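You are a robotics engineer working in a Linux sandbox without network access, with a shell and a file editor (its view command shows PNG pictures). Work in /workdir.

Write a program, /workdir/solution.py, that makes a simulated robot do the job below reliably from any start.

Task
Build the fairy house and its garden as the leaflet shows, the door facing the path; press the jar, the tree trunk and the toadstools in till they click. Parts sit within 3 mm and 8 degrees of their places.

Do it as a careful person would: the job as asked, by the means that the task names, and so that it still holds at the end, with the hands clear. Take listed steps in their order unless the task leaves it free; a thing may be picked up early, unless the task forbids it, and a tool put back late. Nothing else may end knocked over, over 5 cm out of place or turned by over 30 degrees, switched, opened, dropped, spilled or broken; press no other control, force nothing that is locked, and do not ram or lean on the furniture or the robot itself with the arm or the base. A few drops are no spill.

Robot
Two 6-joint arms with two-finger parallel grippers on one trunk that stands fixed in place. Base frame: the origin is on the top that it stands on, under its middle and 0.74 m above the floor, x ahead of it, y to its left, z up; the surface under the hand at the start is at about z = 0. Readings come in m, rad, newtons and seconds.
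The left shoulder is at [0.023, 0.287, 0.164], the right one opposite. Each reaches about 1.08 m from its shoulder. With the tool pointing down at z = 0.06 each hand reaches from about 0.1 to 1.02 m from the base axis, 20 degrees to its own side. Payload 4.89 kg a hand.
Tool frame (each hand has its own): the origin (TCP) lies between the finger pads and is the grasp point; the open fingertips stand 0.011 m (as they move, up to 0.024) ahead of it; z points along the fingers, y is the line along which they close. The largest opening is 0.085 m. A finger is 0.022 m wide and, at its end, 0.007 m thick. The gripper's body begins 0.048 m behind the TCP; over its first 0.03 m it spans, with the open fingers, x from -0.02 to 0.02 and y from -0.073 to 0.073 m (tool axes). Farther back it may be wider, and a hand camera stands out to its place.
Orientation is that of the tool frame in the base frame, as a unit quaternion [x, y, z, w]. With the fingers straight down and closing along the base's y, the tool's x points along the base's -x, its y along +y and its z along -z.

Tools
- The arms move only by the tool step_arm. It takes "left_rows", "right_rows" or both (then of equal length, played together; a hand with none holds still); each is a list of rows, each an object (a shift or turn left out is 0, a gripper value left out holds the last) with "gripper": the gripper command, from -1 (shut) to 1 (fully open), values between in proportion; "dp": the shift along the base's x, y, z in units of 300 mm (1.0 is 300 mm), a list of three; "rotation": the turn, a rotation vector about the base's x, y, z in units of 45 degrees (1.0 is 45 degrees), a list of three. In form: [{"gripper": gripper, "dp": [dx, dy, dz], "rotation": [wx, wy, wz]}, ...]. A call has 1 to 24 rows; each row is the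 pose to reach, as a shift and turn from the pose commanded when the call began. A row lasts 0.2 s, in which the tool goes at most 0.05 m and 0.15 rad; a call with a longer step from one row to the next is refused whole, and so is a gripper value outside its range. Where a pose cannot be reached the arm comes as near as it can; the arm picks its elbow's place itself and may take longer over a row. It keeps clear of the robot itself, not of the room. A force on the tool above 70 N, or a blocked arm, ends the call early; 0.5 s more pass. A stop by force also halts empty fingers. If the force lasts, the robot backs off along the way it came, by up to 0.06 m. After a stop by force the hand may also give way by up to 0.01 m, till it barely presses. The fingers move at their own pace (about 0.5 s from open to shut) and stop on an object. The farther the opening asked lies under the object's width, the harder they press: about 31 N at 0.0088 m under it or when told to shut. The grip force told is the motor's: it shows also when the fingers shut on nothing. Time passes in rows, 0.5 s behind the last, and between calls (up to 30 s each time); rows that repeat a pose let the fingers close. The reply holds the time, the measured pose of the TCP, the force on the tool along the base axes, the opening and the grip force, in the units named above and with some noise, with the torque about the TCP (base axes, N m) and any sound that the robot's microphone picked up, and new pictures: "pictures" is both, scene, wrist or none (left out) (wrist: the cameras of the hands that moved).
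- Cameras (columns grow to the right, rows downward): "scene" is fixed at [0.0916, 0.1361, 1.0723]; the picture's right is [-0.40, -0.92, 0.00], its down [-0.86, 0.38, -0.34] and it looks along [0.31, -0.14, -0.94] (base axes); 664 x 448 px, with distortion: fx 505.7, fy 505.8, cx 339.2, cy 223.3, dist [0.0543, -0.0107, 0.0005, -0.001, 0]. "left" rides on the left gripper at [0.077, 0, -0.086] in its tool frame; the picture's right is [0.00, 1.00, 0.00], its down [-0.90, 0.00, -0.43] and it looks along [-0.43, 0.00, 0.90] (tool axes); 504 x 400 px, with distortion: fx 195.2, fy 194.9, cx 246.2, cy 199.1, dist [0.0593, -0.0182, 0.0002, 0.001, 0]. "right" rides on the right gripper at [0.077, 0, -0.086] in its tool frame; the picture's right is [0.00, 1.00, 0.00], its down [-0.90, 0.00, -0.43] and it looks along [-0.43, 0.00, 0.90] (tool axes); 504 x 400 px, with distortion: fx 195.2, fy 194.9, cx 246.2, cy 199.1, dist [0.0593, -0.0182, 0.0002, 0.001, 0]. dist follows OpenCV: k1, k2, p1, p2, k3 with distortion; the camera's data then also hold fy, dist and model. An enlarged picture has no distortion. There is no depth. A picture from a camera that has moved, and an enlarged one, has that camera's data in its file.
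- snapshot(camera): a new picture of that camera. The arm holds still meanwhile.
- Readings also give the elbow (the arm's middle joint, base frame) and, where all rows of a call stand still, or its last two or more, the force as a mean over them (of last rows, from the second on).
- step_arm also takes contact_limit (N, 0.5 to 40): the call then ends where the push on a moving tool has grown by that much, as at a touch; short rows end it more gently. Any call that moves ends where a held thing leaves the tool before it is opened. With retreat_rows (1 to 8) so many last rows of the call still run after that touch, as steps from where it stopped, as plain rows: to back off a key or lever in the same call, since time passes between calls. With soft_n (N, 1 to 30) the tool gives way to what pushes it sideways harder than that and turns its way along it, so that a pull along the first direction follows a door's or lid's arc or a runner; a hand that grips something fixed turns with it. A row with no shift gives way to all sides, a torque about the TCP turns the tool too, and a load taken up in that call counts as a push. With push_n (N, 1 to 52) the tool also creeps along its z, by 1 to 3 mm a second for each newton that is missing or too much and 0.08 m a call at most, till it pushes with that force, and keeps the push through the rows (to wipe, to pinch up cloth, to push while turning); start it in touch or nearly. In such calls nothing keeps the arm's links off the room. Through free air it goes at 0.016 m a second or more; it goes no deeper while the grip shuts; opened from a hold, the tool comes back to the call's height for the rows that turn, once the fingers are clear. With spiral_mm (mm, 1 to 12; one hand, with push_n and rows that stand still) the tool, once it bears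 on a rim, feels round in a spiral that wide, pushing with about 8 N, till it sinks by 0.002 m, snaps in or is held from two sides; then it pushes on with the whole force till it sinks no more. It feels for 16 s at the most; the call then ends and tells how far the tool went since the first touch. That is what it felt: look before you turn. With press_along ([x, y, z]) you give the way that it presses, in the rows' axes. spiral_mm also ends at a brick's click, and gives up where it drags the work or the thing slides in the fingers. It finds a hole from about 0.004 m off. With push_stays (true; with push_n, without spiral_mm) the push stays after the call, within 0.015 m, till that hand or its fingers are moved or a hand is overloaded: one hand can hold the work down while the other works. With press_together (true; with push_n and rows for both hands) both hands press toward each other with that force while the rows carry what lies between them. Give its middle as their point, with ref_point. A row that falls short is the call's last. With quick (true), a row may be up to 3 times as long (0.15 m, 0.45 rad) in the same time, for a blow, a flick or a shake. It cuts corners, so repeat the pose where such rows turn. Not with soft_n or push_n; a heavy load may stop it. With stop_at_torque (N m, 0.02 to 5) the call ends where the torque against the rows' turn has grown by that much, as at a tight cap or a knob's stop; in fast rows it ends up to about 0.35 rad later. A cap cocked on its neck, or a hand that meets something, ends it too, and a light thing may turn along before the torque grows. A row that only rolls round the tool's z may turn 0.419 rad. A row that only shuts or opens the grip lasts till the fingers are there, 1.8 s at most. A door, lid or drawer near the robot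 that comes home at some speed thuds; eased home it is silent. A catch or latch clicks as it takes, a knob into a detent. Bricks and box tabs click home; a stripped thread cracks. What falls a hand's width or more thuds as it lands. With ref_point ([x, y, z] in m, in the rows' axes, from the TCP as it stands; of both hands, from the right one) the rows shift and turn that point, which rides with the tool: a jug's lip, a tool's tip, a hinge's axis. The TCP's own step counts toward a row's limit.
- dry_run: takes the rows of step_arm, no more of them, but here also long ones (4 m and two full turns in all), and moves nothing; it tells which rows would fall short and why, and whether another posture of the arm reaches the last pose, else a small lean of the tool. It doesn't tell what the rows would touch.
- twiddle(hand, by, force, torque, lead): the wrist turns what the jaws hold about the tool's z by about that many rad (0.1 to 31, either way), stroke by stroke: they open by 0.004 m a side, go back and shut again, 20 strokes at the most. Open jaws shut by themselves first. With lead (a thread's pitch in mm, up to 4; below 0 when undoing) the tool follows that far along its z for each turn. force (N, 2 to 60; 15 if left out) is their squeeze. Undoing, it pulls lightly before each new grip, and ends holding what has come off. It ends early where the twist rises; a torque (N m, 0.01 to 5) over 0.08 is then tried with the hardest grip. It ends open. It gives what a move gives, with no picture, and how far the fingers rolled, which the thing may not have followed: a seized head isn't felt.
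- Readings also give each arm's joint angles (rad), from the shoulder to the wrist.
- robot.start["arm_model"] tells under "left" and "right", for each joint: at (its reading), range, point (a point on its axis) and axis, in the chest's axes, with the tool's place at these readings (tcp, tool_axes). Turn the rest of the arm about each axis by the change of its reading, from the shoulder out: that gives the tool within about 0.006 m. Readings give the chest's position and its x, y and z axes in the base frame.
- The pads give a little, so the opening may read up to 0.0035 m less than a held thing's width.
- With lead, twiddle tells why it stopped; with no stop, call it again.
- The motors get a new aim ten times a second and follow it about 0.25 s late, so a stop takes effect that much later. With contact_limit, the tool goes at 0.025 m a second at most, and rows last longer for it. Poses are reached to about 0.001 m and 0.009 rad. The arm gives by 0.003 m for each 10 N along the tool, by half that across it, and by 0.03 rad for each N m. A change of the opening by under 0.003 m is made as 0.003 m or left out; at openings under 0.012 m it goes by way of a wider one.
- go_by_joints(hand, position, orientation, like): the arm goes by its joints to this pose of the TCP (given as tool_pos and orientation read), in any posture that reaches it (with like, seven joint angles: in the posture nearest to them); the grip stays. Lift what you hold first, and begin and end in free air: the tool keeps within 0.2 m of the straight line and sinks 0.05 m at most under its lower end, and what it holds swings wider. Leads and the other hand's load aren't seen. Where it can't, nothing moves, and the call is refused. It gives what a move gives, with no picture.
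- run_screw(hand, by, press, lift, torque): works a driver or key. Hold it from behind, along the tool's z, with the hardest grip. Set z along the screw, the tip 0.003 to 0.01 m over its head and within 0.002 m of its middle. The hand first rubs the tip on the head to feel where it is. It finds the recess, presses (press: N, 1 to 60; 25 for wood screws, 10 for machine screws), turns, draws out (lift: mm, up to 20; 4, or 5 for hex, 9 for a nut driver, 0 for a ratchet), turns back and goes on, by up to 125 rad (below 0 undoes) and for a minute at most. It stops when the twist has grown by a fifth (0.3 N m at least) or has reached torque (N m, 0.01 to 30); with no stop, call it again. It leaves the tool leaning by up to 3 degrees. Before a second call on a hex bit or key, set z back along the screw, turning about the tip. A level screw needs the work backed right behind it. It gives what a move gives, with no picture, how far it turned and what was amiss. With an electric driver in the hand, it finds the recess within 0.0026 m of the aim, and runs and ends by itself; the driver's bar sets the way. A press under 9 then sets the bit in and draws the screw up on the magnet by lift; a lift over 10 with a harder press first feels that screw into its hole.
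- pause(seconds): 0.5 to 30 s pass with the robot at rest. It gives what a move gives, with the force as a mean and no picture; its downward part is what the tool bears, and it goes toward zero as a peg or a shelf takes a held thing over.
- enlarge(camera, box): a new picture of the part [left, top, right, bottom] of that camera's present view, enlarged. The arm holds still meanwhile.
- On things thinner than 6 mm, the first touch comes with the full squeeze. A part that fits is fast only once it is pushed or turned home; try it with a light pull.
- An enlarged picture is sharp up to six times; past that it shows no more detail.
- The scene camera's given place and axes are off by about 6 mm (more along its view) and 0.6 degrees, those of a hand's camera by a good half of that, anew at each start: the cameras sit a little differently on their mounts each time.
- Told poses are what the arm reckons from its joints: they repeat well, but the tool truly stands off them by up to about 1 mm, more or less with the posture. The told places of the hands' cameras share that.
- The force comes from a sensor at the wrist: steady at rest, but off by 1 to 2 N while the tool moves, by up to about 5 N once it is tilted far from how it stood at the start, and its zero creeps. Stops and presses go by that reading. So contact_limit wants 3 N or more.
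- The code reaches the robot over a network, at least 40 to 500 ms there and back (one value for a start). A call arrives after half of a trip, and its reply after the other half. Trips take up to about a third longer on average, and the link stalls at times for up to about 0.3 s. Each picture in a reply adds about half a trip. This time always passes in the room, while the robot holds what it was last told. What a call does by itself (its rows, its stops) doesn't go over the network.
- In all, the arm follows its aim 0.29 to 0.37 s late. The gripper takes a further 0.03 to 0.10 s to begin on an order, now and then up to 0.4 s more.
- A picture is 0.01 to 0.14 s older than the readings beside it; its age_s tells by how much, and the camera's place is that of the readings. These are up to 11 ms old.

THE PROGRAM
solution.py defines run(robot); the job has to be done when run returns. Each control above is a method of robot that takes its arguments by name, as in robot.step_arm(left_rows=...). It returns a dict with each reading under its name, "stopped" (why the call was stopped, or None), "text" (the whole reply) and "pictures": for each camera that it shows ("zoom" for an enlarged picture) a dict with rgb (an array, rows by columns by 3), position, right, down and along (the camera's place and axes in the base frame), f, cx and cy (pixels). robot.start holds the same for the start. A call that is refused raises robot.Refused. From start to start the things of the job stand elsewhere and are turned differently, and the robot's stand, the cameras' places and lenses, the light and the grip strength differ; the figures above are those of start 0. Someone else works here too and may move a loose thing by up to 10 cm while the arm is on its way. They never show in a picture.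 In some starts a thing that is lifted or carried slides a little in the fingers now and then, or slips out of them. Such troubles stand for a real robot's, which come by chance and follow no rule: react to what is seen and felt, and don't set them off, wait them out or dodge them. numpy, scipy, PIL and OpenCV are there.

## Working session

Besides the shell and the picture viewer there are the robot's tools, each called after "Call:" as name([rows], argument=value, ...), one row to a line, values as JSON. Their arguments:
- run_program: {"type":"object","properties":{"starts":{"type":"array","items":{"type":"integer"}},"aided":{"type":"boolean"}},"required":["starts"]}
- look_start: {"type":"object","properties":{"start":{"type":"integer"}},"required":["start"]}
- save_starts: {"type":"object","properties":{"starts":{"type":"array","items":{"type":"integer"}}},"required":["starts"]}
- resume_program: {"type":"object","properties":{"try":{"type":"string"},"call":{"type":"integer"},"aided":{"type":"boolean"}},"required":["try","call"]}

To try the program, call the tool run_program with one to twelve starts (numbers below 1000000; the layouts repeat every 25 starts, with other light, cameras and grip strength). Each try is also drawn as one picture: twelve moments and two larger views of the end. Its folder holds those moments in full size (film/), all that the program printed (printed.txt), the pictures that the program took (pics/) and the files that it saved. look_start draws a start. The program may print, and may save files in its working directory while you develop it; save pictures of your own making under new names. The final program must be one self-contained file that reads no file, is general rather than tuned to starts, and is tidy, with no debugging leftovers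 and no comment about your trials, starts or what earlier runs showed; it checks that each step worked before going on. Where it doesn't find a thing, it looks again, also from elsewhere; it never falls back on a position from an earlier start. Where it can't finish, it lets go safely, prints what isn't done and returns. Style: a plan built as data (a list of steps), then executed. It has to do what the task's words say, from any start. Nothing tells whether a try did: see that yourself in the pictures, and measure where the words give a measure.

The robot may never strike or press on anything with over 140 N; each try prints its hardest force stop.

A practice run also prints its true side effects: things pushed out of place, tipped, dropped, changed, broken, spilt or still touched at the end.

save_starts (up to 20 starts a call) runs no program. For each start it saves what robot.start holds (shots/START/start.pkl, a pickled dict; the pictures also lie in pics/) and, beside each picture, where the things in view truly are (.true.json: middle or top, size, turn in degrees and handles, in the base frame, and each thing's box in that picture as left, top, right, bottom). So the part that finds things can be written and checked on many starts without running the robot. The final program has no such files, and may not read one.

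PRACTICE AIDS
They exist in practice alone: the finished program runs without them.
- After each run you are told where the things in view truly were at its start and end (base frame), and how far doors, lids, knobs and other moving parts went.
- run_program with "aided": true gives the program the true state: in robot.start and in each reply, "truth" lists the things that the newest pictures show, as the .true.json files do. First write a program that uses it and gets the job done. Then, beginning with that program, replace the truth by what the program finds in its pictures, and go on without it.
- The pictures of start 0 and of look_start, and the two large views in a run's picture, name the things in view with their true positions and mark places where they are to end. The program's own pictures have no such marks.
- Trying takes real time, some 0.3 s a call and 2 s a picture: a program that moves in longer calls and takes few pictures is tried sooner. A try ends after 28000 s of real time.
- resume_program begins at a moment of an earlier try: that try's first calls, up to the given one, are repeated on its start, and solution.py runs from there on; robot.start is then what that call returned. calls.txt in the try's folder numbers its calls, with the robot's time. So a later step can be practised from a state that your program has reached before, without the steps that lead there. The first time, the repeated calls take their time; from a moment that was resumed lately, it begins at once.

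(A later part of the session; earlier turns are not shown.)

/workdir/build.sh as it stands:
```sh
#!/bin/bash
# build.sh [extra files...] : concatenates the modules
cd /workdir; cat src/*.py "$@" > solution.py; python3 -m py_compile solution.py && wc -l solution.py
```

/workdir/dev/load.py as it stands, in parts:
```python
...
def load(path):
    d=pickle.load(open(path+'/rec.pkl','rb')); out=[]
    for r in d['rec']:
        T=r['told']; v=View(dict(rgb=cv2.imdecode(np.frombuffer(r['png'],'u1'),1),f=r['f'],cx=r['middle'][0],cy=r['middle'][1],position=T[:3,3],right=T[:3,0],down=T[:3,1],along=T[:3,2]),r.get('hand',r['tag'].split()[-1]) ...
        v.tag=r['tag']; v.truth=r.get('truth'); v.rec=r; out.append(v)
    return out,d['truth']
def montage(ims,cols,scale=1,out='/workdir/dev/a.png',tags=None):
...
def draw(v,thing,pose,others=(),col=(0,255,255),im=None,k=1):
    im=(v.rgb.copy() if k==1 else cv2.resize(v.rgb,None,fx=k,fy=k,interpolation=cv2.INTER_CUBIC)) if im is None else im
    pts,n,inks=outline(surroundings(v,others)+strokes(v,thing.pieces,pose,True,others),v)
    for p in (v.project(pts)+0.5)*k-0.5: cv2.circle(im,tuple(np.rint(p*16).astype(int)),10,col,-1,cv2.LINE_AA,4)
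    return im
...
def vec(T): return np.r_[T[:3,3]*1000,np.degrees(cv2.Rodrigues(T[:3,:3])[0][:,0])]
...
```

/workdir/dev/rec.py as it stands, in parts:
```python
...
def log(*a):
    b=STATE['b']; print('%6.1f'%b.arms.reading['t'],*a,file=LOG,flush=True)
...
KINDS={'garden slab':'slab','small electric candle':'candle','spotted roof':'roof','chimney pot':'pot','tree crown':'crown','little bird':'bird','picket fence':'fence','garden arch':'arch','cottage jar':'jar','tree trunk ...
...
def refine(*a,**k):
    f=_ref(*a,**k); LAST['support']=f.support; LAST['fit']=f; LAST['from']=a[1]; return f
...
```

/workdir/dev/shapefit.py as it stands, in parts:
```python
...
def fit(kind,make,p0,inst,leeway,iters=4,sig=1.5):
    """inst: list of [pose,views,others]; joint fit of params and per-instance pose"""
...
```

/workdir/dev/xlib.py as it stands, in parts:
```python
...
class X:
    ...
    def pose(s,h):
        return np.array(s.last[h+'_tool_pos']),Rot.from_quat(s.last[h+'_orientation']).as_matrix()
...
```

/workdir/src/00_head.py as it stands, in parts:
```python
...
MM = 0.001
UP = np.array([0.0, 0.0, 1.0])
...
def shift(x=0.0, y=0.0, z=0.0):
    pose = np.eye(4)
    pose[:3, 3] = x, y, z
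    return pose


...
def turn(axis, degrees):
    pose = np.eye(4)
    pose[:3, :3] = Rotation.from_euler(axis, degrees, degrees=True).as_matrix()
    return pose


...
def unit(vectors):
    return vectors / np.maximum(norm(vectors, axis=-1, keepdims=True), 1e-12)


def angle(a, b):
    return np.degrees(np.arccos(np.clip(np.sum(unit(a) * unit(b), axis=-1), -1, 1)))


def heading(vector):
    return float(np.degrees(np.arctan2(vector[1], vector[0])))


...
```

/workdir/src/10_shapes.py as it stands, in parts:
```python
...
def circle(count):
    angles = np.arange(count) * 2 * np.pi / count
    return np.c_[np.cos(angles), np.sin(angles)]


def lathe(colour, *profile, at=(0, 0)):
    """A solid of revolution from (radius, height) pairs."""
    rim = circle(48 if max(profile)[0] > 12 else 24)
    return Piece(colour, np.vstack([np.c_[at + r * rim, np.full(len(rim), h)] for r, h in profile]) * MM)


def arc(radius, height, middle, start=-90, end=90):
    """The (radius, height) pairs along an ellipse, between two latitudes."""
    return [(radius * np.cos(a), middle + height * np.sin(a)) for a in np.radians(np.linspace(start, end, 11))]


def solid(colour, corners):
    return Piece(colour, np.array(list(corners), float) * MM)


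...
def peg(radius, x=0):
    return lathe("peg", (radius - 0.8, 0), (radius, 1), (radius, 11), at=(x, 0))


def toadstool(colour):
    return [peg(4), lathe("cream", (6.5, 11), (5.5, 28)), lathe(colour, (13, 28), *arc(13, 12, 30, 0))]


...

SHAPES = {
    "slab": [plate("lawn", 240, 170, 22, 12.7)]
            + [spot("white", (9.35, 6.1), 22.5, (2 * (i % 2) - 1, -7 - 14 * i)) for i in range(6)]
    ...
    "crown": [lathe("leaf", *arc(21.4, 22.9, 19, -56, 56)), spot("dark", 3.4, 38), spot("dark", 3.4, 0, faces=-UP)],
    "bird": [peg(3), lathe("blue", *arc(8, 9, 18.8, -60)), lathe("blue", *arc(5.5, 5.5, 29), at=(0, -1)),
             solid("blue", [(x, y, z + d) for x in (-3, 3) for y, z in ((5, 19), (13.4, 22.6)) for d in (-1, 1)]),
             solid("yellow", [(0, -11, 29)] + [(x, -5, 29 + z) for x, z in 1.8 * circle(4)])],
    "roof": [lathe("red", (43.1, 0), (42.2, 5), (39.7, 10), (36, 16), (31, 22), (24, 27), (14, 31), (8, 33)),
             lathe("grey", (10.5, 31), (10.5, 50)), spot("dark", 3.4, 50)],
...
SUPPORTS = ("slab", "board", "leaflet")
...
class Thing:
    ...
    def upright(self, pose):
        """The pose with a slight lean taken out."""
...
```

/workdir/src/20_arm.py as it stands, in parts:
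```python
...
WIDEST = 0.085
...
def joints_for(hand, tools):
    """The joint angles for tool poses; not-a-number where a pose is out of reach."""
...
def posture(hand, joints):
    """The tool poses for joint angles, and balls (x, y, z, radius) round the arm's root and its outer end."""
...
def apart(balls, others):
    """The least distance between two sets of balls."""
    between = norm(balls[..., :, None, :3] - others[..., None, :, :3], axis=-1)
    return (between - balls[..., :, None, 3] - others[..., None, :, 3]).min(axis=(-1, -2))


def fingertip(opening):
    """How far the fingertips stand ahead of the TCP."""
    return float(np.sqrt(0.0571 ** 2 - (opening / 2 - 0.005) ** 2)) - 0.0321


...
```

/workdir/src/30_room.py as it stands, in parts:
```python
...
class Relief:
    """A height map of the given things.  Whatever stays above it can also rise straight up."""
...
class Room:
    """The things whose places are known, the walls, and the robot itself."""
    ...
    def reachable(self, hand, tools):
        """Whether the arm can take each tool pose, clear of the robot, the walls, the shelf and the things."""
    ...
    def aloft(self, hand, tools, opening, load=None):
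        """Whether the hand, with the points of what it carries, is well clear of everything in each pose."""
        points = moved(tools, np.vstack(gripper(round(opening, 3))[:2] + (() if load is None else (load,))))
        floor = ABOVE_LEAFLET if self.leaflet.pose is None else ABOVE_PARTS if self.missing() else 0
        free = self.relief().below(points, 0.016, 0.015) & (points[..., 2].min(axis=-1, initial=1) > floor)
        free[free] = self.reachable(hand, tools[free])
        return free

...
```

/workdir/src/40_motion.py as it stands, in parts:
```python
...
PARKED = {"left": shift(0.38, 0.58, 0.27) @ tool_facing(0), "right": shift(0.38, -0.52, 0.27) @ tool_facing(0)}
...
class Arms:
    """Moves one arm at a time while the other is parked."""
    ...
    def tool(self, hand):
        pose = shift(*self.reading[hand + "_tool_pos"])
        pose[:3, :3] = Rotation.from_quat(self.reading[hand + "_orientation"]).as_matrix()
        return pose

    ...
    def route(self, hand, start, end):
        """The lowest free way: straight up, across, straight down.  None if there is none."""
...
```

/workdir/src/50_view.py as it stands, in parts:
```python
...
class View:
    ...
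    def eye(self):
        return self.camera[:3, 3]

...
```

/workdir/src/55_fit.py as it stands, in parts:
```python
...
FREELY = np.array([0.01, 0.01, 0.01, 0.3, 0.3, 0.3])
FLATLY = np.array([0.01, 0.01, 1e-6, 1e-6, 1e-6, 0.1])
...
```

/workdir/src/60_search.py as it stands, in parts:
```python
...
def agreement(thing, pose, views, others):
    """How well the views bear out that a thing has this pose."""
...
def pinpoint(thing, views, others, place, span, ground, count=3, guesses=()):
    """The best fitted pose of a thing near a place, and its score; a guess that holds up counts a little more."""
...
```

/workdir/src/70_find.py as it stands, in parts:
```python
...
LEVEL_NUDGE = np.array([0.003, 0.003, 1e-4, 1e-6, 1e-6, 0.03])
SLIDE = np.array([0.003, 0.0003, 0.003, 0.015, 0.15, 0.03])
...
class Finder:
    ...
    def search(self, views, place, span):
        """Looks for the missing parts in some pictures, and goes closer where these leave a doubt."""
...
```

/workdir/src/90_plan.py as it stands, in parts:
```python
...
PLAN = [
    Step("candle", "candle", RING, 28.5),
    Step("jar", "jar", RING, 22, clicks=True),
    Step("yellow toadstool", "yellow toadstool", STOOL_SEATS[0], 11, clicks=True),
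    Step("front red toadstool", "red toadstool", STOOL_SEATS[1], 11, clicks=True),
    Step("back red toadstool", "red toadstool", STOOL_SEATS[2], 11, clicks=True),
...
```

```bash
cd /workdir/dev; cat > t2.py <<'EOF'
from load import *
V,_=load('/workdir/runs/013_start1')
for i in (20,28,36,45):
    v=V[i]; T=np.array([shift(z=z-v.tool[2,3])@v.tool for z in (0.14,0.11,0.08,0.06,0.045)]); j=joints_for('left',T); _,root,end=posture('left',j)
    d=norm(end[-1,4:,None,:3]-root[-1,None,:,:3],axis=-1)-end[-1,4:,None,3]-root[-1,None,:,3]
    print(v.tag,j[-1].round(2),apart(end[:,4:],root).round(3),np.unravel_index(d.argmin(),d.shape))
def room_at(v):
    b=Room([Thing(n,k,p) for n,k,p in v.rec['things']])
    class R: start={}
    A=Arms(R,b); return b,A
V5,_=load('/workdir/runs/013_start5')
for v in (V[23],V[31],V5[-1]):
    b,A=room_at(v); j=joints_for(v.hand,v.tool[None]); _,root,end=posture(v.hand,j)
    print(v.tag,v.hand,v.tool[:3,3].round(3),j.round(2),b.reachable(v.hand,v.tool[None]),b.aloft(v.hand,v.tool[None],WIDEST),apart(end[:,4:],root),end[0,:,2].max(),b.leaflet.pose[0,3],A.route(v.hand,v.tool,PARKED[v.hand]) is not None)
EOF
python3 t2.py
```

```text
track candle [-0.07 -0.66  2.78  1.94  1.76  2.33] [0.023 0.026 0.026 0.031 0.035] (np.int64(5), np.int64(4))
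track candle [-0.23 -0.67  2.76  1.86  1.69  2.69] [0.023 0.03  0.03  0.035 0.04 ] (np.int64(5), np.int64(4))
track candle [-0.25 -0.67  2.76  1.85  1.68  2.73] [0.023 0.031 0.031 0.036 0.041] (np.int64(5), np.int64(4))
track candle [ 0.04 -0.45  2.71  1.94  1.82  2.5 ] [0.038 0.048 0.05  0.055 0.06 ] (np.int64(22), np.int64(7))Traceback (most recent call last):
  File "/workdir/dev/t2.py", line 14, in <module>
    print(v.tag,v.hand,v.tool[:3,3].round(3),j.round(2),b.reachable(v.hand,v.tool[None]),b.aloft(v.hand,v.tool[None],WIDEST),apart(end[:,4:],root),end[0,:,2].max(),b.leaflet.pose[0,3],A.route(v.hand,v.tool,PARKED[v.hand]) is not None)
                                                                                                                                                                                        ~~~~~~~^^^^^^^^^^^^^^^^^^^^^^^^^^^^^^
  File "/workdir/solution.py", line 592, in route
    if self.room.aloft(hand, finely, self.opening(hand), self.load).all():
                                     ~~~~~~~~~~~~^^^^^^
  File "/workdir/solution.py", line 540, in opening
    return float(np.clip(self.reading[hand + "_width"], 0, WIDEST))
                         ~~~~~~~~~~~~^^^^^^^^^^^^^^^^^
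KeyError: 'left_width'
```

```bash
cd /workdir/dev; cat > t2.py <<'EOF'
from load import *
V,_=load('/workdir/runs/013_start1')
def room_at(v):
    b=Room([Thing(n,k,p) for n,k,p in v.rec['things']])
    class R: start={'left_width':.085,'right_width':.085}
    A=Arms(R,b); return b,A
V5,_=load('/workdir/runs/013_start5')
for v in (V[24],V[25],V[32],V[33],V5[-1]):
    b,A=room_at(v); j=joints_for(v.hand,v.tool[None]); _,root,end=posture(v.hand,j)
    print(v.tag,v.rec['t'],v.hand,v.tool[:3,3].round(3),j.round(2),b.reachable(v.hand,v.tool[None]),b.aloft(v.hand,v.tool[None],WIDEST),apart(end[:,4:],root),end[0,:,2].max(),b.leaflet.pose[0,3],A.route(v.hand,v.tool,PARKED[v.hand]) is not None)
EOF
python3 t2.py; tail -22 ../runs/013_start5/log.txt | cut -c1-150; cat s6.py | head -40; ls
```

```text
look_round  151.3 left [0.271 0.344 0.263] [[-0.3  -0.82  2.26  1.44  1.56  0.74]] [ True] [ True] [0.09367214] 0.5246947598218341 0.4634516739329559 True
look_round  154.2 left [0.303 0.535 0.148] [[-1.   -0.02  2.13  1.32  1.54  0.04]] [ True] [ True] [0.10272094] 0.588877453115468 0.4634516739329559 True
look_round  193.1 left [0.27  0.344 0.263] [[-0.3  -0.82  2.26  1.45  1.57  0.75]] [ True] [ True] [0.09361848] 0.5246994754534225 0.4634516739329559 True
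look_round  195.9 left [0.305 0.536 0.147] [[-1.   -0.01  2.12  1.32  1.54  0.04]] [ True] [ True] [0.10301379] 0.5889568932921152 0.4634516739329559 True
look_round  819.3 left [0.488 0.174 0.292] [[ 0.22  0.11  1.56  1.41  1.52 -2.93]] [False] [False] [0.11996517] 0.5866073823610267 0.5473383993507697 False
 684.1   ! plan the fingers cannot get at the roof
 697.5 check_slab sup 0.87 [428.8, 97.8, 16.1] tilt 0 dir -179 yaw -91 | err [-0.2, 0.8, 0.1] true tilt 0 yaw -91.0
 713.4 examine roof pic 105 0.60 [458.9, 100.3, 69.2] tilt 180 dir 73 yaw -2 True | err [0.9, 2.3, -47.8] true tilt 0 yaw 44.0
 713.4   ! plan the fingers cannot get at the roof
 727.2 check_slab sup 0.84 [428.6, 98.0, 16.1] tilt 0 dir -171 yaw -91 | err [-0.4, 1.0, 0.1] true tilt 0 yaw -91.0
 743.0 examine roof pic 113 0.60 [458.7, 99.5, 68.8] tilt 180 dir 74 yaw -2 True | err [0.7, 1.5, -48.2] true tilt 0 yaw 44.0
 743.0   ! plan the fingers cannot get at the roof
 757.4 check_slab sup 0.86 [428.5, 98.1, 16.1] tilt 0 dir -164 yaw -91 | err [-0.5, 1.1, 0.1] true tilt 0 yaw -91.0
 773.2 examine roof pic 121 0.61 [458.8, 100.4, 68.8] tilt 180 dir 77 yaw -1 True | err [0.8, 2.4, -48.2] true tilt 0 yaw 44.0
 773.2   ! plan the fingers cannot get at the roof
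 786.9 check_slab sup 0.88 [428.6, 98.0, 16.1] tilt 0 dir -158 yaw -91 | err [-0.4, 1.0, 0.1] true tilt 0 yaw -91.0
 802.7 examine roof pic 129 0.60 [458.9, 100.3, 69.0] tilt 180 dir 72 yaw -3 True | err [0.9, 2.3, -48.0] true tilt 0 yaw 44.0
 802.7   ! plan the fingers cannot get at the roof
 816.3 check_slab sup 0.87 [428.6, 98.1, 16.1] tilt 0 dir -152 yaw -91 | err [-0.4, 1.1, 0.1] true tilt 0 yaw -91.0
 819.3   ! look_round there is no free way for the arm
 819.3   ! examine there is no free way for the arm
 819.3   ! examine there is no free way for the arm
 819.3   ! examine there is no free way for the arm
 819.3   ! examine there is no free way for the arm
 819.3   ! examine there is no free way for the arm
 819.3   ! examine there is no free way for the arm
 819.3   ! build the roof could not be put in its place
from load import *
ims=[];L=[]
for s,V,sup,parts in fitted():
    for th in parts:
        if th.kind=='jar' and s in(0,1,3,6,7,13,21):
            p=th.pose
            if s in(1,21): p=th.true
            A,H=np.meshgrid(np.radians(np.arange(-270,90,0.6)),np.arange(84,-6,-0.5)*MM); N=np.stack([np.cos(A),np.sin(A),0*A],-1); P=moved(p,(N*0.029+H[...,None]*UP).reshape(-1,3)).reshape(N.shape); N=N@p[:3,:3].T
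            best=np.zeros(A.shape); im=np.zeros(N.shape,'u1')
            for v in th.views:
                c=np.sum(unit(v.eye-P)*N,-1); r=cv2.remap(v.rgb,v.project(P).astype('f4'),None,1); m=c>np.maximum(best,0.1); im[m]=r[m]; best=np.maximum(best,c)
            ims.append(im)
    if s in(0,2,9,10,16,3):
        for v in(V[0],[v for v in V if v.tag=='survey right'][0]): L.append(draw(v,sup[3],sup[3].pose))
montage(ims,3,0.85); montage(L,4,0.7,'b.png')
a.png
b.png
e1.py
e2.py
e3.py
e4.py
e5.py
e6.py
e7.py
e8.py
f1.py
fake.py
fits.pkl
fk
fk0.txt
fk1.txt
kin0.py
load.py
m0.png
mont.py
p1.py
rec.py
rect.py
s1.py
s10.py
s11.py
s2.py
s3.py
s4.py
s5.py
s6.py
s7.py
s8.py
s9.py
shapefit.py
show.py
t1.py
t2.py
t3.py
t4.py
v1.py
v2.py
xlib.py
```

```bash
cd /workdir/dev; cat > s12.py <<'EOF'
from shapefit import *
def things(v): return [Thing(n,k,p) for n,k,p in v.rec['things'] if p is not None]
def examines(run):
    V,_=load(run); out=[]; cur=[]
    for i,v in enumerate(V):
        if v.tag.startswith('examine'):
            if cur and (cur[0].tag!=v.tag or V[i-1].tag!=v.tag): out.append(cur); cur=[]
            cur.append(v)
    return out+[cur]
if __name__=='__main__':
  T=[];B=[]; ims=[]
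  for s in (0,1,5,9):
    for vs in examines(f'/workdir/runs/013_start{s}'):
        name=vs[0].tag[8:]
        if 'toad' not in name and name!='bird': continue
        al=things(vs[0]); th=[t for t in al if t.name==name][0]; others=[t for t in al if t is not th]
        ground=Relief([t for t in al if t.kind in SUPPORTS])
        m=pinpoint(th,vs,others,th.centre,0.02,ground,guesses=[th.pose]); p=th.upright(m.pose); lw=FREELY
        if m.score<0.6: continue
        if p[2,2]>0.999:
            z=min((0,.007,.011,.089),key=lambda z:abs(z-p[2,3]))
            if abs(z-p[2,3])>0.0035: continue
            p=shift(z=z-p[2,3])@p; lw=FLATLY*(1,1,200,1e4,1e4,1)
        (B if name=='bird' else T).append([p,vs,others,lw,th.kind])
  pickle.dump((T,B),open('tb.pkl','wb')); print(len(T),len(B),[round(angle(i[0][:3,2],UP)) for i in T+B])
EOF
python3 s12.py; cat > s13.py <<'EOF'
from shapefit import *
T,B=pickle.load(open('tb.pkl','rb'))
def make(R,h0,h1,r2,r3,r4,H,s0,s1,pr):
    return [peg(pr),lathe('cream',(s0,11),(s1,h0)),lathe('red',(R-0.5,h0),(R,h1),(r2,h1+(H-h1)*.35),(r3,h1+(H-h1)*.65),(r4,h1+(H-h1)*.88),(3,H))]
I=[i[:4] for i in T if i[4]=='red toadstool']
p=fit('red toadstool',make,dict(R=13,h0=28,h1=30,r2=12.2,r3=9.9,r4=6.2,H=41.8,s0=6.5,s1=5.5,pr=4),I,FREELY,iters=5)
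th=Thing('t','red toadstool'); ims=[]
for i in I[:4]+I[-2:]:
    v=i[1][0]; ims.append(draw(v,th,i[0],i[2],k=2)[200:600,300:700])
th=Thing('b','bird')
for i in B[::max(1,len(B)//6)][-6:]:
    v=i[1][0]; ims.append(draw(v,th,i[0],i[2],k=2)[200:600,300:700])
montage(ims,6,0.55)
EOF
python3 s13.py
```

```text
33 28 [0, 0, 76, 73, 0, 74, 74, 0, 0, 73, 74, 0, 0, 0, 71, 0, 0, 0, 0, 0, 0, 0, 0, 0, 0, 72, 74, 72, 0, 0, 0, 71, 0, 0, 0, 0, 0, 0, 0, 0, 0, 0, 0, 0, 0, 0, 0, 0, 0, 0, 113, 105, 104, 105, 86, 87, 104, 107, 103, 105, 89]
red toadstool med res 0.191 R=13.06(0.03) h0=28.55(0.10) h1=31.70(0.24) r2=11.91(0.09) r3=10.13(0.10) r4=6.99(0.31) H=42.50(0.15) s0=6.63(0.05) s1=5.61(0.12) pr=4.01(0.07)
```

View /workdir/dev/a.png

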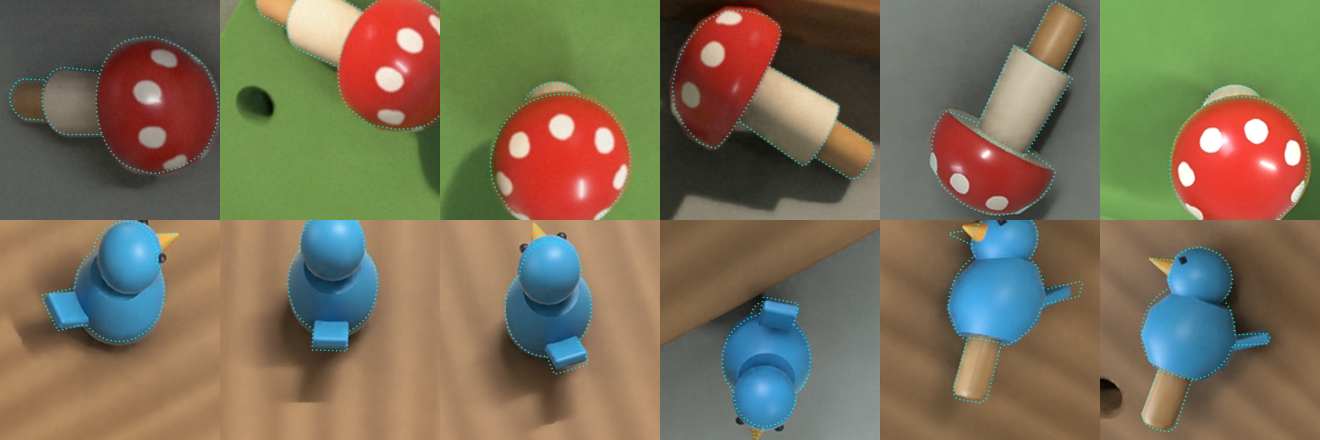

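```bash
cd /workdir/dev; cat > s13.py <<'EOF'
from shapefit import *
T,B=pickle.load(open('tb.pkl','rb'))
def make(r0,r1,r2,r3,r4,h4,hr,hz,hy,ty,tz,tw,tt,t0,by,bz,br):
    return [peg(3),lathe('blue',(r0,11),(r1,14),(r2,18),(r3,22),(r4,h4)),lathe('blue',*arc(hr,hr,hz),at=(0,hy)),
      solid('blue',[(x,y,z+d) for x in(-tw,tw) for y,z in((5,t0),(ty,tz)) for d in(-tt,tt)]),solid('yellow',[(0,by,bz)]+[(x,-5,bz+z) for x,z in br*circle(8)])]
I=[i[:4] for i in B if i[0][2,2]<0.9]+[i[:4] for i in B if i[0][2,2]>0.9][::2]
th=Thing('b','bird')
for i in I:
    if i[0][2,2]<0.9:
        F=[refine(th,i[0]@turn('z',r),i[1],i[2]) for r in range(0,360,30)]; sc=[(round(agreement(th,f.pose,i[1],i[2]),2),round(f.support,2),round(heading(f.pose[2,:2]))) for f in F]
        k=max(range(12),key=lambda k:sc[k][0]+sc[k][1]); i[0]=F[k].pose; print(sc[0],sorted(set(sc),key=lambda s:-s[0]-s[1])[:4])
p=fit('bird',make,dict(r0=4.5,r1=7,r2=8,r3=7.5,r4=4.8,h4=26,hr=5.5,hz=29,hy=-1,ty=13.4,tz=22.6,tw=3,tt=1,t0=19,by=-11,bz=29,br=1.8),I,FREELY,iters=5)
th=Thing('b','bird'); ims=[]
for i in I[:12]:
    v=i[1][0]; ims.append(draw(v,th,i[0],i[2],k=2)[200:600,300:700]); print(round(angle(i[0][:3,2],UP)),round(heading(i[0][2,:2])),end='; ')
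montage(ims,6,0.55)
EOF
python3 s13.py
```

```text
(0.81, 0.77, 91) [(0.8, 0.82, -19), (0.8, 0.81, -20), (0.81, 0.77, 91), (0.79, 0.67, 60)]
(0.72, 0.8, 11) [(0.72, 0.81, 11), (0.72, 0.8, 11), (0.71, 0.8, 10), (0.66, 0.65, 55)]
(0.7, 0.73, 10) [(0.7, 0.73, 10), (0.69, 0.73, 8), (0.7, 0.67, 34), (0.7, 0.64, 48)]
(0.68, 0.65, 11) [(0.69, 0.74, -15), (0.69, 0.73, -14), (0.68, 0.65, 11), (0.69, 0.63, 48)]
(0.77, 0.76, 37) [(0.77, 0.77, 36), (0.77, 0.76, 37), (0.72, 0.74, 57), (0.73, 0.7, 17)]
(0.76, 0.78, 49) [(0.76, 0.78, 49), (0.73, 0.72, 34), (0.73, 0.71, 72), (0.67, 0.67, 107)]
(0.7, 0.61, -5) [(0.72, 0.72, -19), (0.7, 0.61, -5), (0.66, 0.65, 58), (0.66, 0.6, 95)]
(0.69, 0.72, -4) [(0.69, 0.72, -4), (0.68, 0.71, -21), (0.67, 0.71, -20), (0.69, 0.69, 9)]
(0.72, 0.75, 17) [(0.72, 0.76, 20), (0.72, 0.75, 17), (0.7, 0.76, 12), (0.73, 0.68, 54)]
(0.74, 0.81, 9) [(0.74, 0.81, 8), (0.74, 0.81, 9), (0.68, 0.71, 53), (0.68, 0.7, 100)]
(0.78, 0.78, 131) [(0.78, 0.78, 131), (0.74, 0.76, 114), (0.74, 0.71, 138), (0.68, 0.67, 82)]
bird med res 0.106 r0=4.84(0.15) r1=7.28(0.06) r2=8.16(0.05) r3=7.22(0.08) r4=4.76(0.30) h4=25.20(0.26) hr=5.55(0.04) hz=28.50(0.10) hy=-1.90(0.08) ty=12.88(0.09) tz=22.66(0.13) tw=2.86(0.08) tt=0.99(0.09) t0=18.00(0.27) by=-11.68(0.31) bz=28.67(0.10) br=2.39(0.15)
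109 -19; 104 14; 104 12; 107 -12; 88 34; 89 49; 110 -18; 109 -20; 104 20; 103 11; 88 132; 1 110; 
```

View /workdir/dev/a.png

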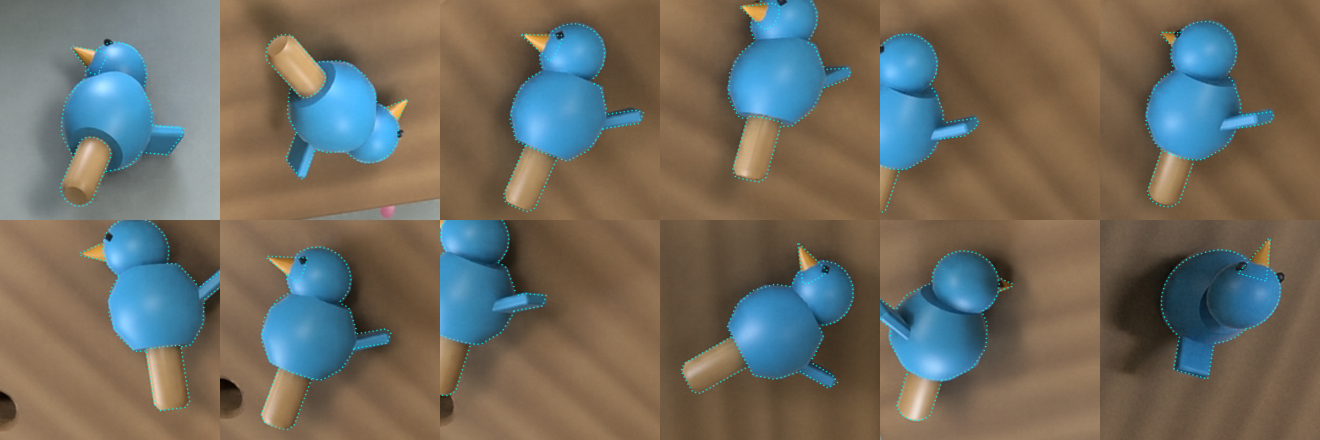

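```bash
cd /workdir; python3 - <<'EOF'
p='src/10_shapes.py'; s=open(p).read()
s=s.replace('''    return [peg(4), lathe("cream", (6.5, 11), (5.5, 28)), lathe(colour, (13, 28), *arc(13, 12, 30, 0))]''','''    return [peg(4), lathe("cream", (6.6, 11), (5.6, 28.6)),
            lathe(colour, (12.6, 28.6), (13.05, 31.5), (12, 35.3), (10.1, 38.6), (7, 41.1), (3, 42.3))]''')
a=s.index('    "bird": [peg(3)'); b=s.index('    "roof": [')
s=s[:a]+'''    "bird": [peg(3), lathe("blue", (4.8, 11), (7.3, 14), (8.15, 18), (7.2, 22), (4.8, 25.2)),
             lathe("blue", *arc(5.55, 5.55, 28.5), at=(0, -1.9)), TAIL,
             solid("yellow", [(0, -11.7, 28.7)] + [(x, -5.5, 28.7 + z) for x, z in 2.2 * circle(8)])],
'''+s[b:]
s=s.replace('''
SHAPES = {''','''TAIL = solid("blue", [(x, y, z + d) for x in (-2.9, 2.9) for y, z in ((5, 18), (12.9, 22.7)) for d in (-1, 1)])

SHAPES = {''')
open(p,'w').write(s)
EOF
./build.sh dev/rec.py; cd dev; cat > s14.py <<'EOF'
from load import *
import re
def things(v): return [Thing(n,k,p) for n,k,p in v.rec['things'] if p is not None]
KIND={s.name:s.kind for s in PLAN}
for s in (0,1,5,9):
    V,_=load(f'/workdir/runs/013_start{s}'); L=open(f'/workdir/runs/013_start{s}/log.txt').read().split('\n')
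    for i,v in enumerate(V):
        if v.tag.startswith('in_hand') and V[i-1].tag.startswith('track'):
            name=v.tag[8:]; th=Thing(name,KIND[name]); l=[x for x in L if f'in_hand {name} pic {i+1} ' in x]
            if not l: continue
            # part pose after tracking, and the tool at the grasp (straight below the tracking pose)
            u=V[i-1]; t0=[t for t in things(u) if t.name==name][0]; oth=[t for t in things(u) if t.name!=name]
            p=refine(t0,t0.pose,[u],oth,LEVEL_NUDGE,reaches=(3,2,1.2,.8,.8)).pose
            m=re.search(r'foot moved (\[.*?\]) rot (\[.*?\])',l[0]); 
            tr=min((t for t in v.truth if KINDS.get(t['name'],'').split()[-1:]==th.kind.split()[-1:]),key=lambda t:norm(t['centre']-v.tool[:3,3]))
            R=v.tool[:3,:3]@u.tool[:3,:3].T@p[:3,:3]; pose=np.eye(4); pose[:3,:3]=R
            # height of the grip unknown: take the old fit and undo its logged change
            g=pose.copy(); g[:3,3]=np.array(tr['centre'])-R@th.middle
            pads=v.tool@shift(z=fingertip(v.opening)-0.007); old=refine(th,g,[v],[],SLIDE,pads,reaches=(4,3,2,1.2,.8,.6)).pose
            plan=pose.copy(); plan[:3,3]=old[:3,3]-v.tool[:3,:3]@np.array(eval(m[1]))*MM
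            y=v.tool[:3,1]; x=unit(np.cross(y,UP)); F=pads.copy(); F[:3,:3]=np.c_[x,y,np.cross(x,y)]; out=[]
            for fr,lw in ((pads,SLIDE),(F,np.array([.0003,.0003,.003,.015,.15,.03])),(F,np.array([.0002,.0002,.003,.01,.03,.03]))):
                f=refine(th,plan,[v],[],lw,fr,reaches=(4,3,2,1.2,.8,.6)); d=F[:3,:3].T@(f.pose-plan)[:3,3]*1000
                out.append('%5.1f %4.1f %4.1f r%4.1f s%.2f'%(*d,vec(inv(F)@f.pose@inv(plan)@F)[4],f.support))
            if name!='bird' or i<135: print(s,name[-14:].ljust(14),'%2.0f'%angle(v.tool[:3,2],-UP),' | '.join(out))
EOF
python3 s14.py
```

```text
1775 solution.py
0 candle          0   0.2  0.3 -0.9 r 1.6 s0.88 |  -0.0  0.3 -0.5 r 1.3 s0.91 |  -0.0  0.2 -0.5 r 0.7 s0.92
0 jar            45   1.0 -0.4 -0.4 r-5.4 s0.70 |  -1.1 -0.4 -2.9 r 0.8 s0.65 |  -0.9 -0.4 -3.0 r 0.7 s0.65
0 jar             7  -1.3  0.3  1.4 r 0.6 s0.85 |  -1.2  0.3  1.3 r 0.6 s0.86 |  -1.1  0.3  1.2 r 0.6 s0.83
0 llow toadstool  0  -2.1 -0.2  0.4 r-0.6 s0.89 |  -0.6 -0.1 -2.7 r 0.7 s0.69 |  -0.6 -0.1 -2.8 r 0.9 s0.61
0  red toadstool 38  -0.2  0.3 -1.0 r-1.6 s0.93 |   0.5  0.3 -1.4 r-1.3 s0.92 |   0.5  0.3 -1.4 r-1.1 s0.91
0  red toadstool 53  -2.3  0.3 -0.2 r-3.8 s0.92 |   0.3  0.4 -1.1 r-0.6 s0.74 |   0.2  0.4 -1.1 r-0.5 s0.77
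0 tree trunk      0  -0.2  0.3 -1.1 r-0.3 s0.98 |  -0.0  0.2 -1.7 r-0.0 s0.98 |  -0.0  0.2 -1.7 r-0.0 s0.98
0 tree crown      0  -0.5 -0.0 -1.0 r 0.4 s0.62 |  -0.3  0.0 -1.4 r 0.7 s0.64 |  -0.2  0.0 -1.4 r 0.5 s0.62
0 bird            0   1.5  0.3 -0.6 r-0.2 s0.83 |   0.6  0.4  1.3 r-1.0 s0.77 |   0.5  0.4  1.4 r-1.0 s0.76
0 roof            0  -1.3  0.2  0.2 r 2.3 s0.80 |  -1.3  0.2  0.4 r 1.8 s0.75 |  -1.3  0.2  0.4 r 1.7 s0.75
1 candle         23   1.3 -0.4 -0.7 r 2.3 s0.91 |  -0.8 -0.4  0.6 r 4.1 s0.77 |  -0.3 -0.4  0.1 r 1.6 s0.66
1 jar             0   0.1 -0.5  0.3 r 0.2 s0.55 |   0.1 -0.5  0.4 r-0.0 s0.56 |   0.1 -0.5  0.6 r-0.0 s0.54
1 llow toadstool  2   0.9 -0.9 -0.4 r-0.6 s0.83 |   0.1 -0.8  0.4 r-0.0 s0.77 |   0.1 -0.8  0.4 r-0.1 s0.79
1 llow toadstool 45   6.1 -0.2  0.3 r-2.0 s0.89 |  -1.0  0.1  1.4 r 2.0 s0.24 |  -0.1  0.0  1.4 r 0.1 s0.23
1  red toadstool  0  -2.2 -0.1  1.0 r 0.6 s0.97 |  -0.8 -0.1 -1.8 r 1.0 s0.72 |  -0.6 -0.1 -2.1 r 1.0 s0.74
1  red toadstool 38   1.2 -0.1  1.9 r 0.2 s1.00 |   3.9 -0.2 -2.3 r-6.5 s0.70 |   1.4 -0.2 -3.5 r-2.0 s0.74
1 tree trunk      0  -0.2  0.2 -0.5 r 0.1 s0.95 |  -0.1  0.2 -0.7 r 0.2 s0.95 |  -0.1  0.2 -0.7 r 0.2 s0.96
1 tree crown     15  -0.5  0.2  3.6 r-0.7 s0.79 |  -0.3  0.2  3.3 r-0.9 s0.85 |  -0.1  0.0  2.7 r-0.8 s0.84
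1 tree crown     15   3.0 -0.2 -0.7 r-2.4 s0.70 |   1.1 -0.3  0.4 r-2.9 s0.57 |   0.2 -0.3  0.4 r-0.5 s0.57
1 bird            8  -0.5  0.3  1.8 r 0.1 s0.86 |  -0.2  0.3  1.4 r 0.3 s0.87 |  -0.1  0.3  1.3 r 0.2 s0.87
5 candle          0   1.9  0.8 -2.1 r 0.8 s0.76 |   0.3  0.9 -0.3 r-0.2 s0.56 |   0.0  0.4  0.0 r 0.4 s0.51
5 jar             0  -1.1  0.8  1.3 r-0.3 s0.62 |  -1.8  0.9  0.8 r 1.7 s0.54 |  -1.7  1.0  0.7 r 1.5 s0.52
5 llow toadstool  0  -1.7  0.4  1.4 r-0.9 s0.92 |  -0.3  0.5 -1.3 r-0.1 s0.73 |  -0.1  0.4 -1.6 r-0.1 s0.71
5  red toadstool  0  -1.9  0.7  2.0 r-0.0 s0.94 |  -0.5  0.7 -0.7 r 0.6 s0.80 |  -0.4  0.7 -0.8 r 0.6 s0.79
5  red toadstool  0  -0.8  0.6  0.2 r-0.4 s0.93 |  -0.3  0.6 -0.7 r 0.1 s0.90 |  -0.2  0.5 -1.0 r 0.2 s0.83
5 tree trunk      0  -0.2  0.0 -1.3 r 0.5 s0.96 |  -0.3  0.0 -1.1 r 0.4 s0.96 |  -0.3  0.0 -1.1 r 0.4 s0.95
5 tree crown      0  -0.1  0.2 -1.1 r 0.2 s0.70 |  -0.1  0.2 -1.1 r 0.2 s0.71 |  -0.0  0.1 -1.1 r 0.1 s0.69
5 bird            0   1.2  0.1 -0.9 r 1.1 s0.85 |   0.1  0.1  1.3 r 0.1 s0.76 |  -0.0  0.1  1.5 r 0.2 s0.65
5 roof            0   0.1  0.6  0.4 r 1.2 s0.74 |   0.1  0.6  0.8 r 0.0 s0.72 |   0.1  0.6  0.8 r-0.0 s0.72
9 candle          0   1.5 -0.2 -1.1 r 1.5 s0.79 |   0.1 -0.1  0.3 r 0.6 s0.69 |   0.0 -0.1  0.4 r 0.4 s0.67
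9 jar            60  -1.4  0.1 -1.0 r 0.7 s0.97 |  -0.6  0.1 -0.8 r 0.1 s0.94 |   0.0  0.1 -0.7 r-0.3 s0.91
9 jar             0  -0.5 -1.2  0.2 r 0.0 s0.50 |  -0.5 -1.2 -0.5 r 0.4 s0.54 |  -0.5 -1.2 -0.4 r 0.4 s0.53
9 llow toadstool 45  -2.4 -0.6  0.4 r-3.5 s0.97 |   0.5 -0.5 -1.0 r-1.0 s0.79 |   0.4 -0.5 -1.0 r-0.8 s0.79
9 llow toadstool 45  -3.1 -0.4  0.3 r-1.6 s0.98 |  -0.6 -0.3 -0.9 r 1.0 s0.76 |  -0.5 -0.3 -0.9 r 0.9 s0.76
9  red toadstool  0  -1.2 -0.1  0.3 r 1.1 s0.56 |  -1.0 -0.0 -0.3 r 1.7 s0.54 |  -0.8 -0.1 -0.3 r 1.5 s0.53
9  red toadstool 38  -4.0 -1.5 -1.2 r-0.6 s0.95 |  -0.9 -1.5 -3.2 r 1.7 s0.78 |  -0.8 -1.4 -3.2 r 1.5 s0.78
9 tree trunk      0  -0.1 -0.7 -0.2 r 0.3 s0.96 |  -0.1 -0.7 -0.1 r 0.2 s0.95 |  -0.1 -0.6 -0.0 r 0.2 s0.97
9 tree crown      0   0.5 -0.4 -0.5 r-0.9 s0.70 |   0.5 -0.4 -0.3 r-1.2 s0.69 |   0.3 -0.2 -0.3 r-0.8 s0.73
```

```bash
cd /workdir; ls; wc -l src/*; cat build.sh
```

```text
__pycache__
build.sh
dev
pics
runs
shots
solution.py
src
start0
   81 src/00_head.py
  155 src/10_shapes.py
  104 src/20_arm.py
  150 src/30_room.py
  136 src/40_motion.py
   32 src/45_colour.py
  109 src/50_view.py
  123 src/55_fit.py
  186 src/60_search.py
   45 src/65_label.py
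  190 src/70_find.py
  144 src/75_grasp.py
  130 src/80_handle.py
  111 src/90_plan.py
 1696 total
#!/bin/bash
# build.sh [extra files...] : concatenates the modules
cd /workdir; cat src/*.py "$@" > solution.py; python3 -m py_compile solution.py && wc -l solution.py
```

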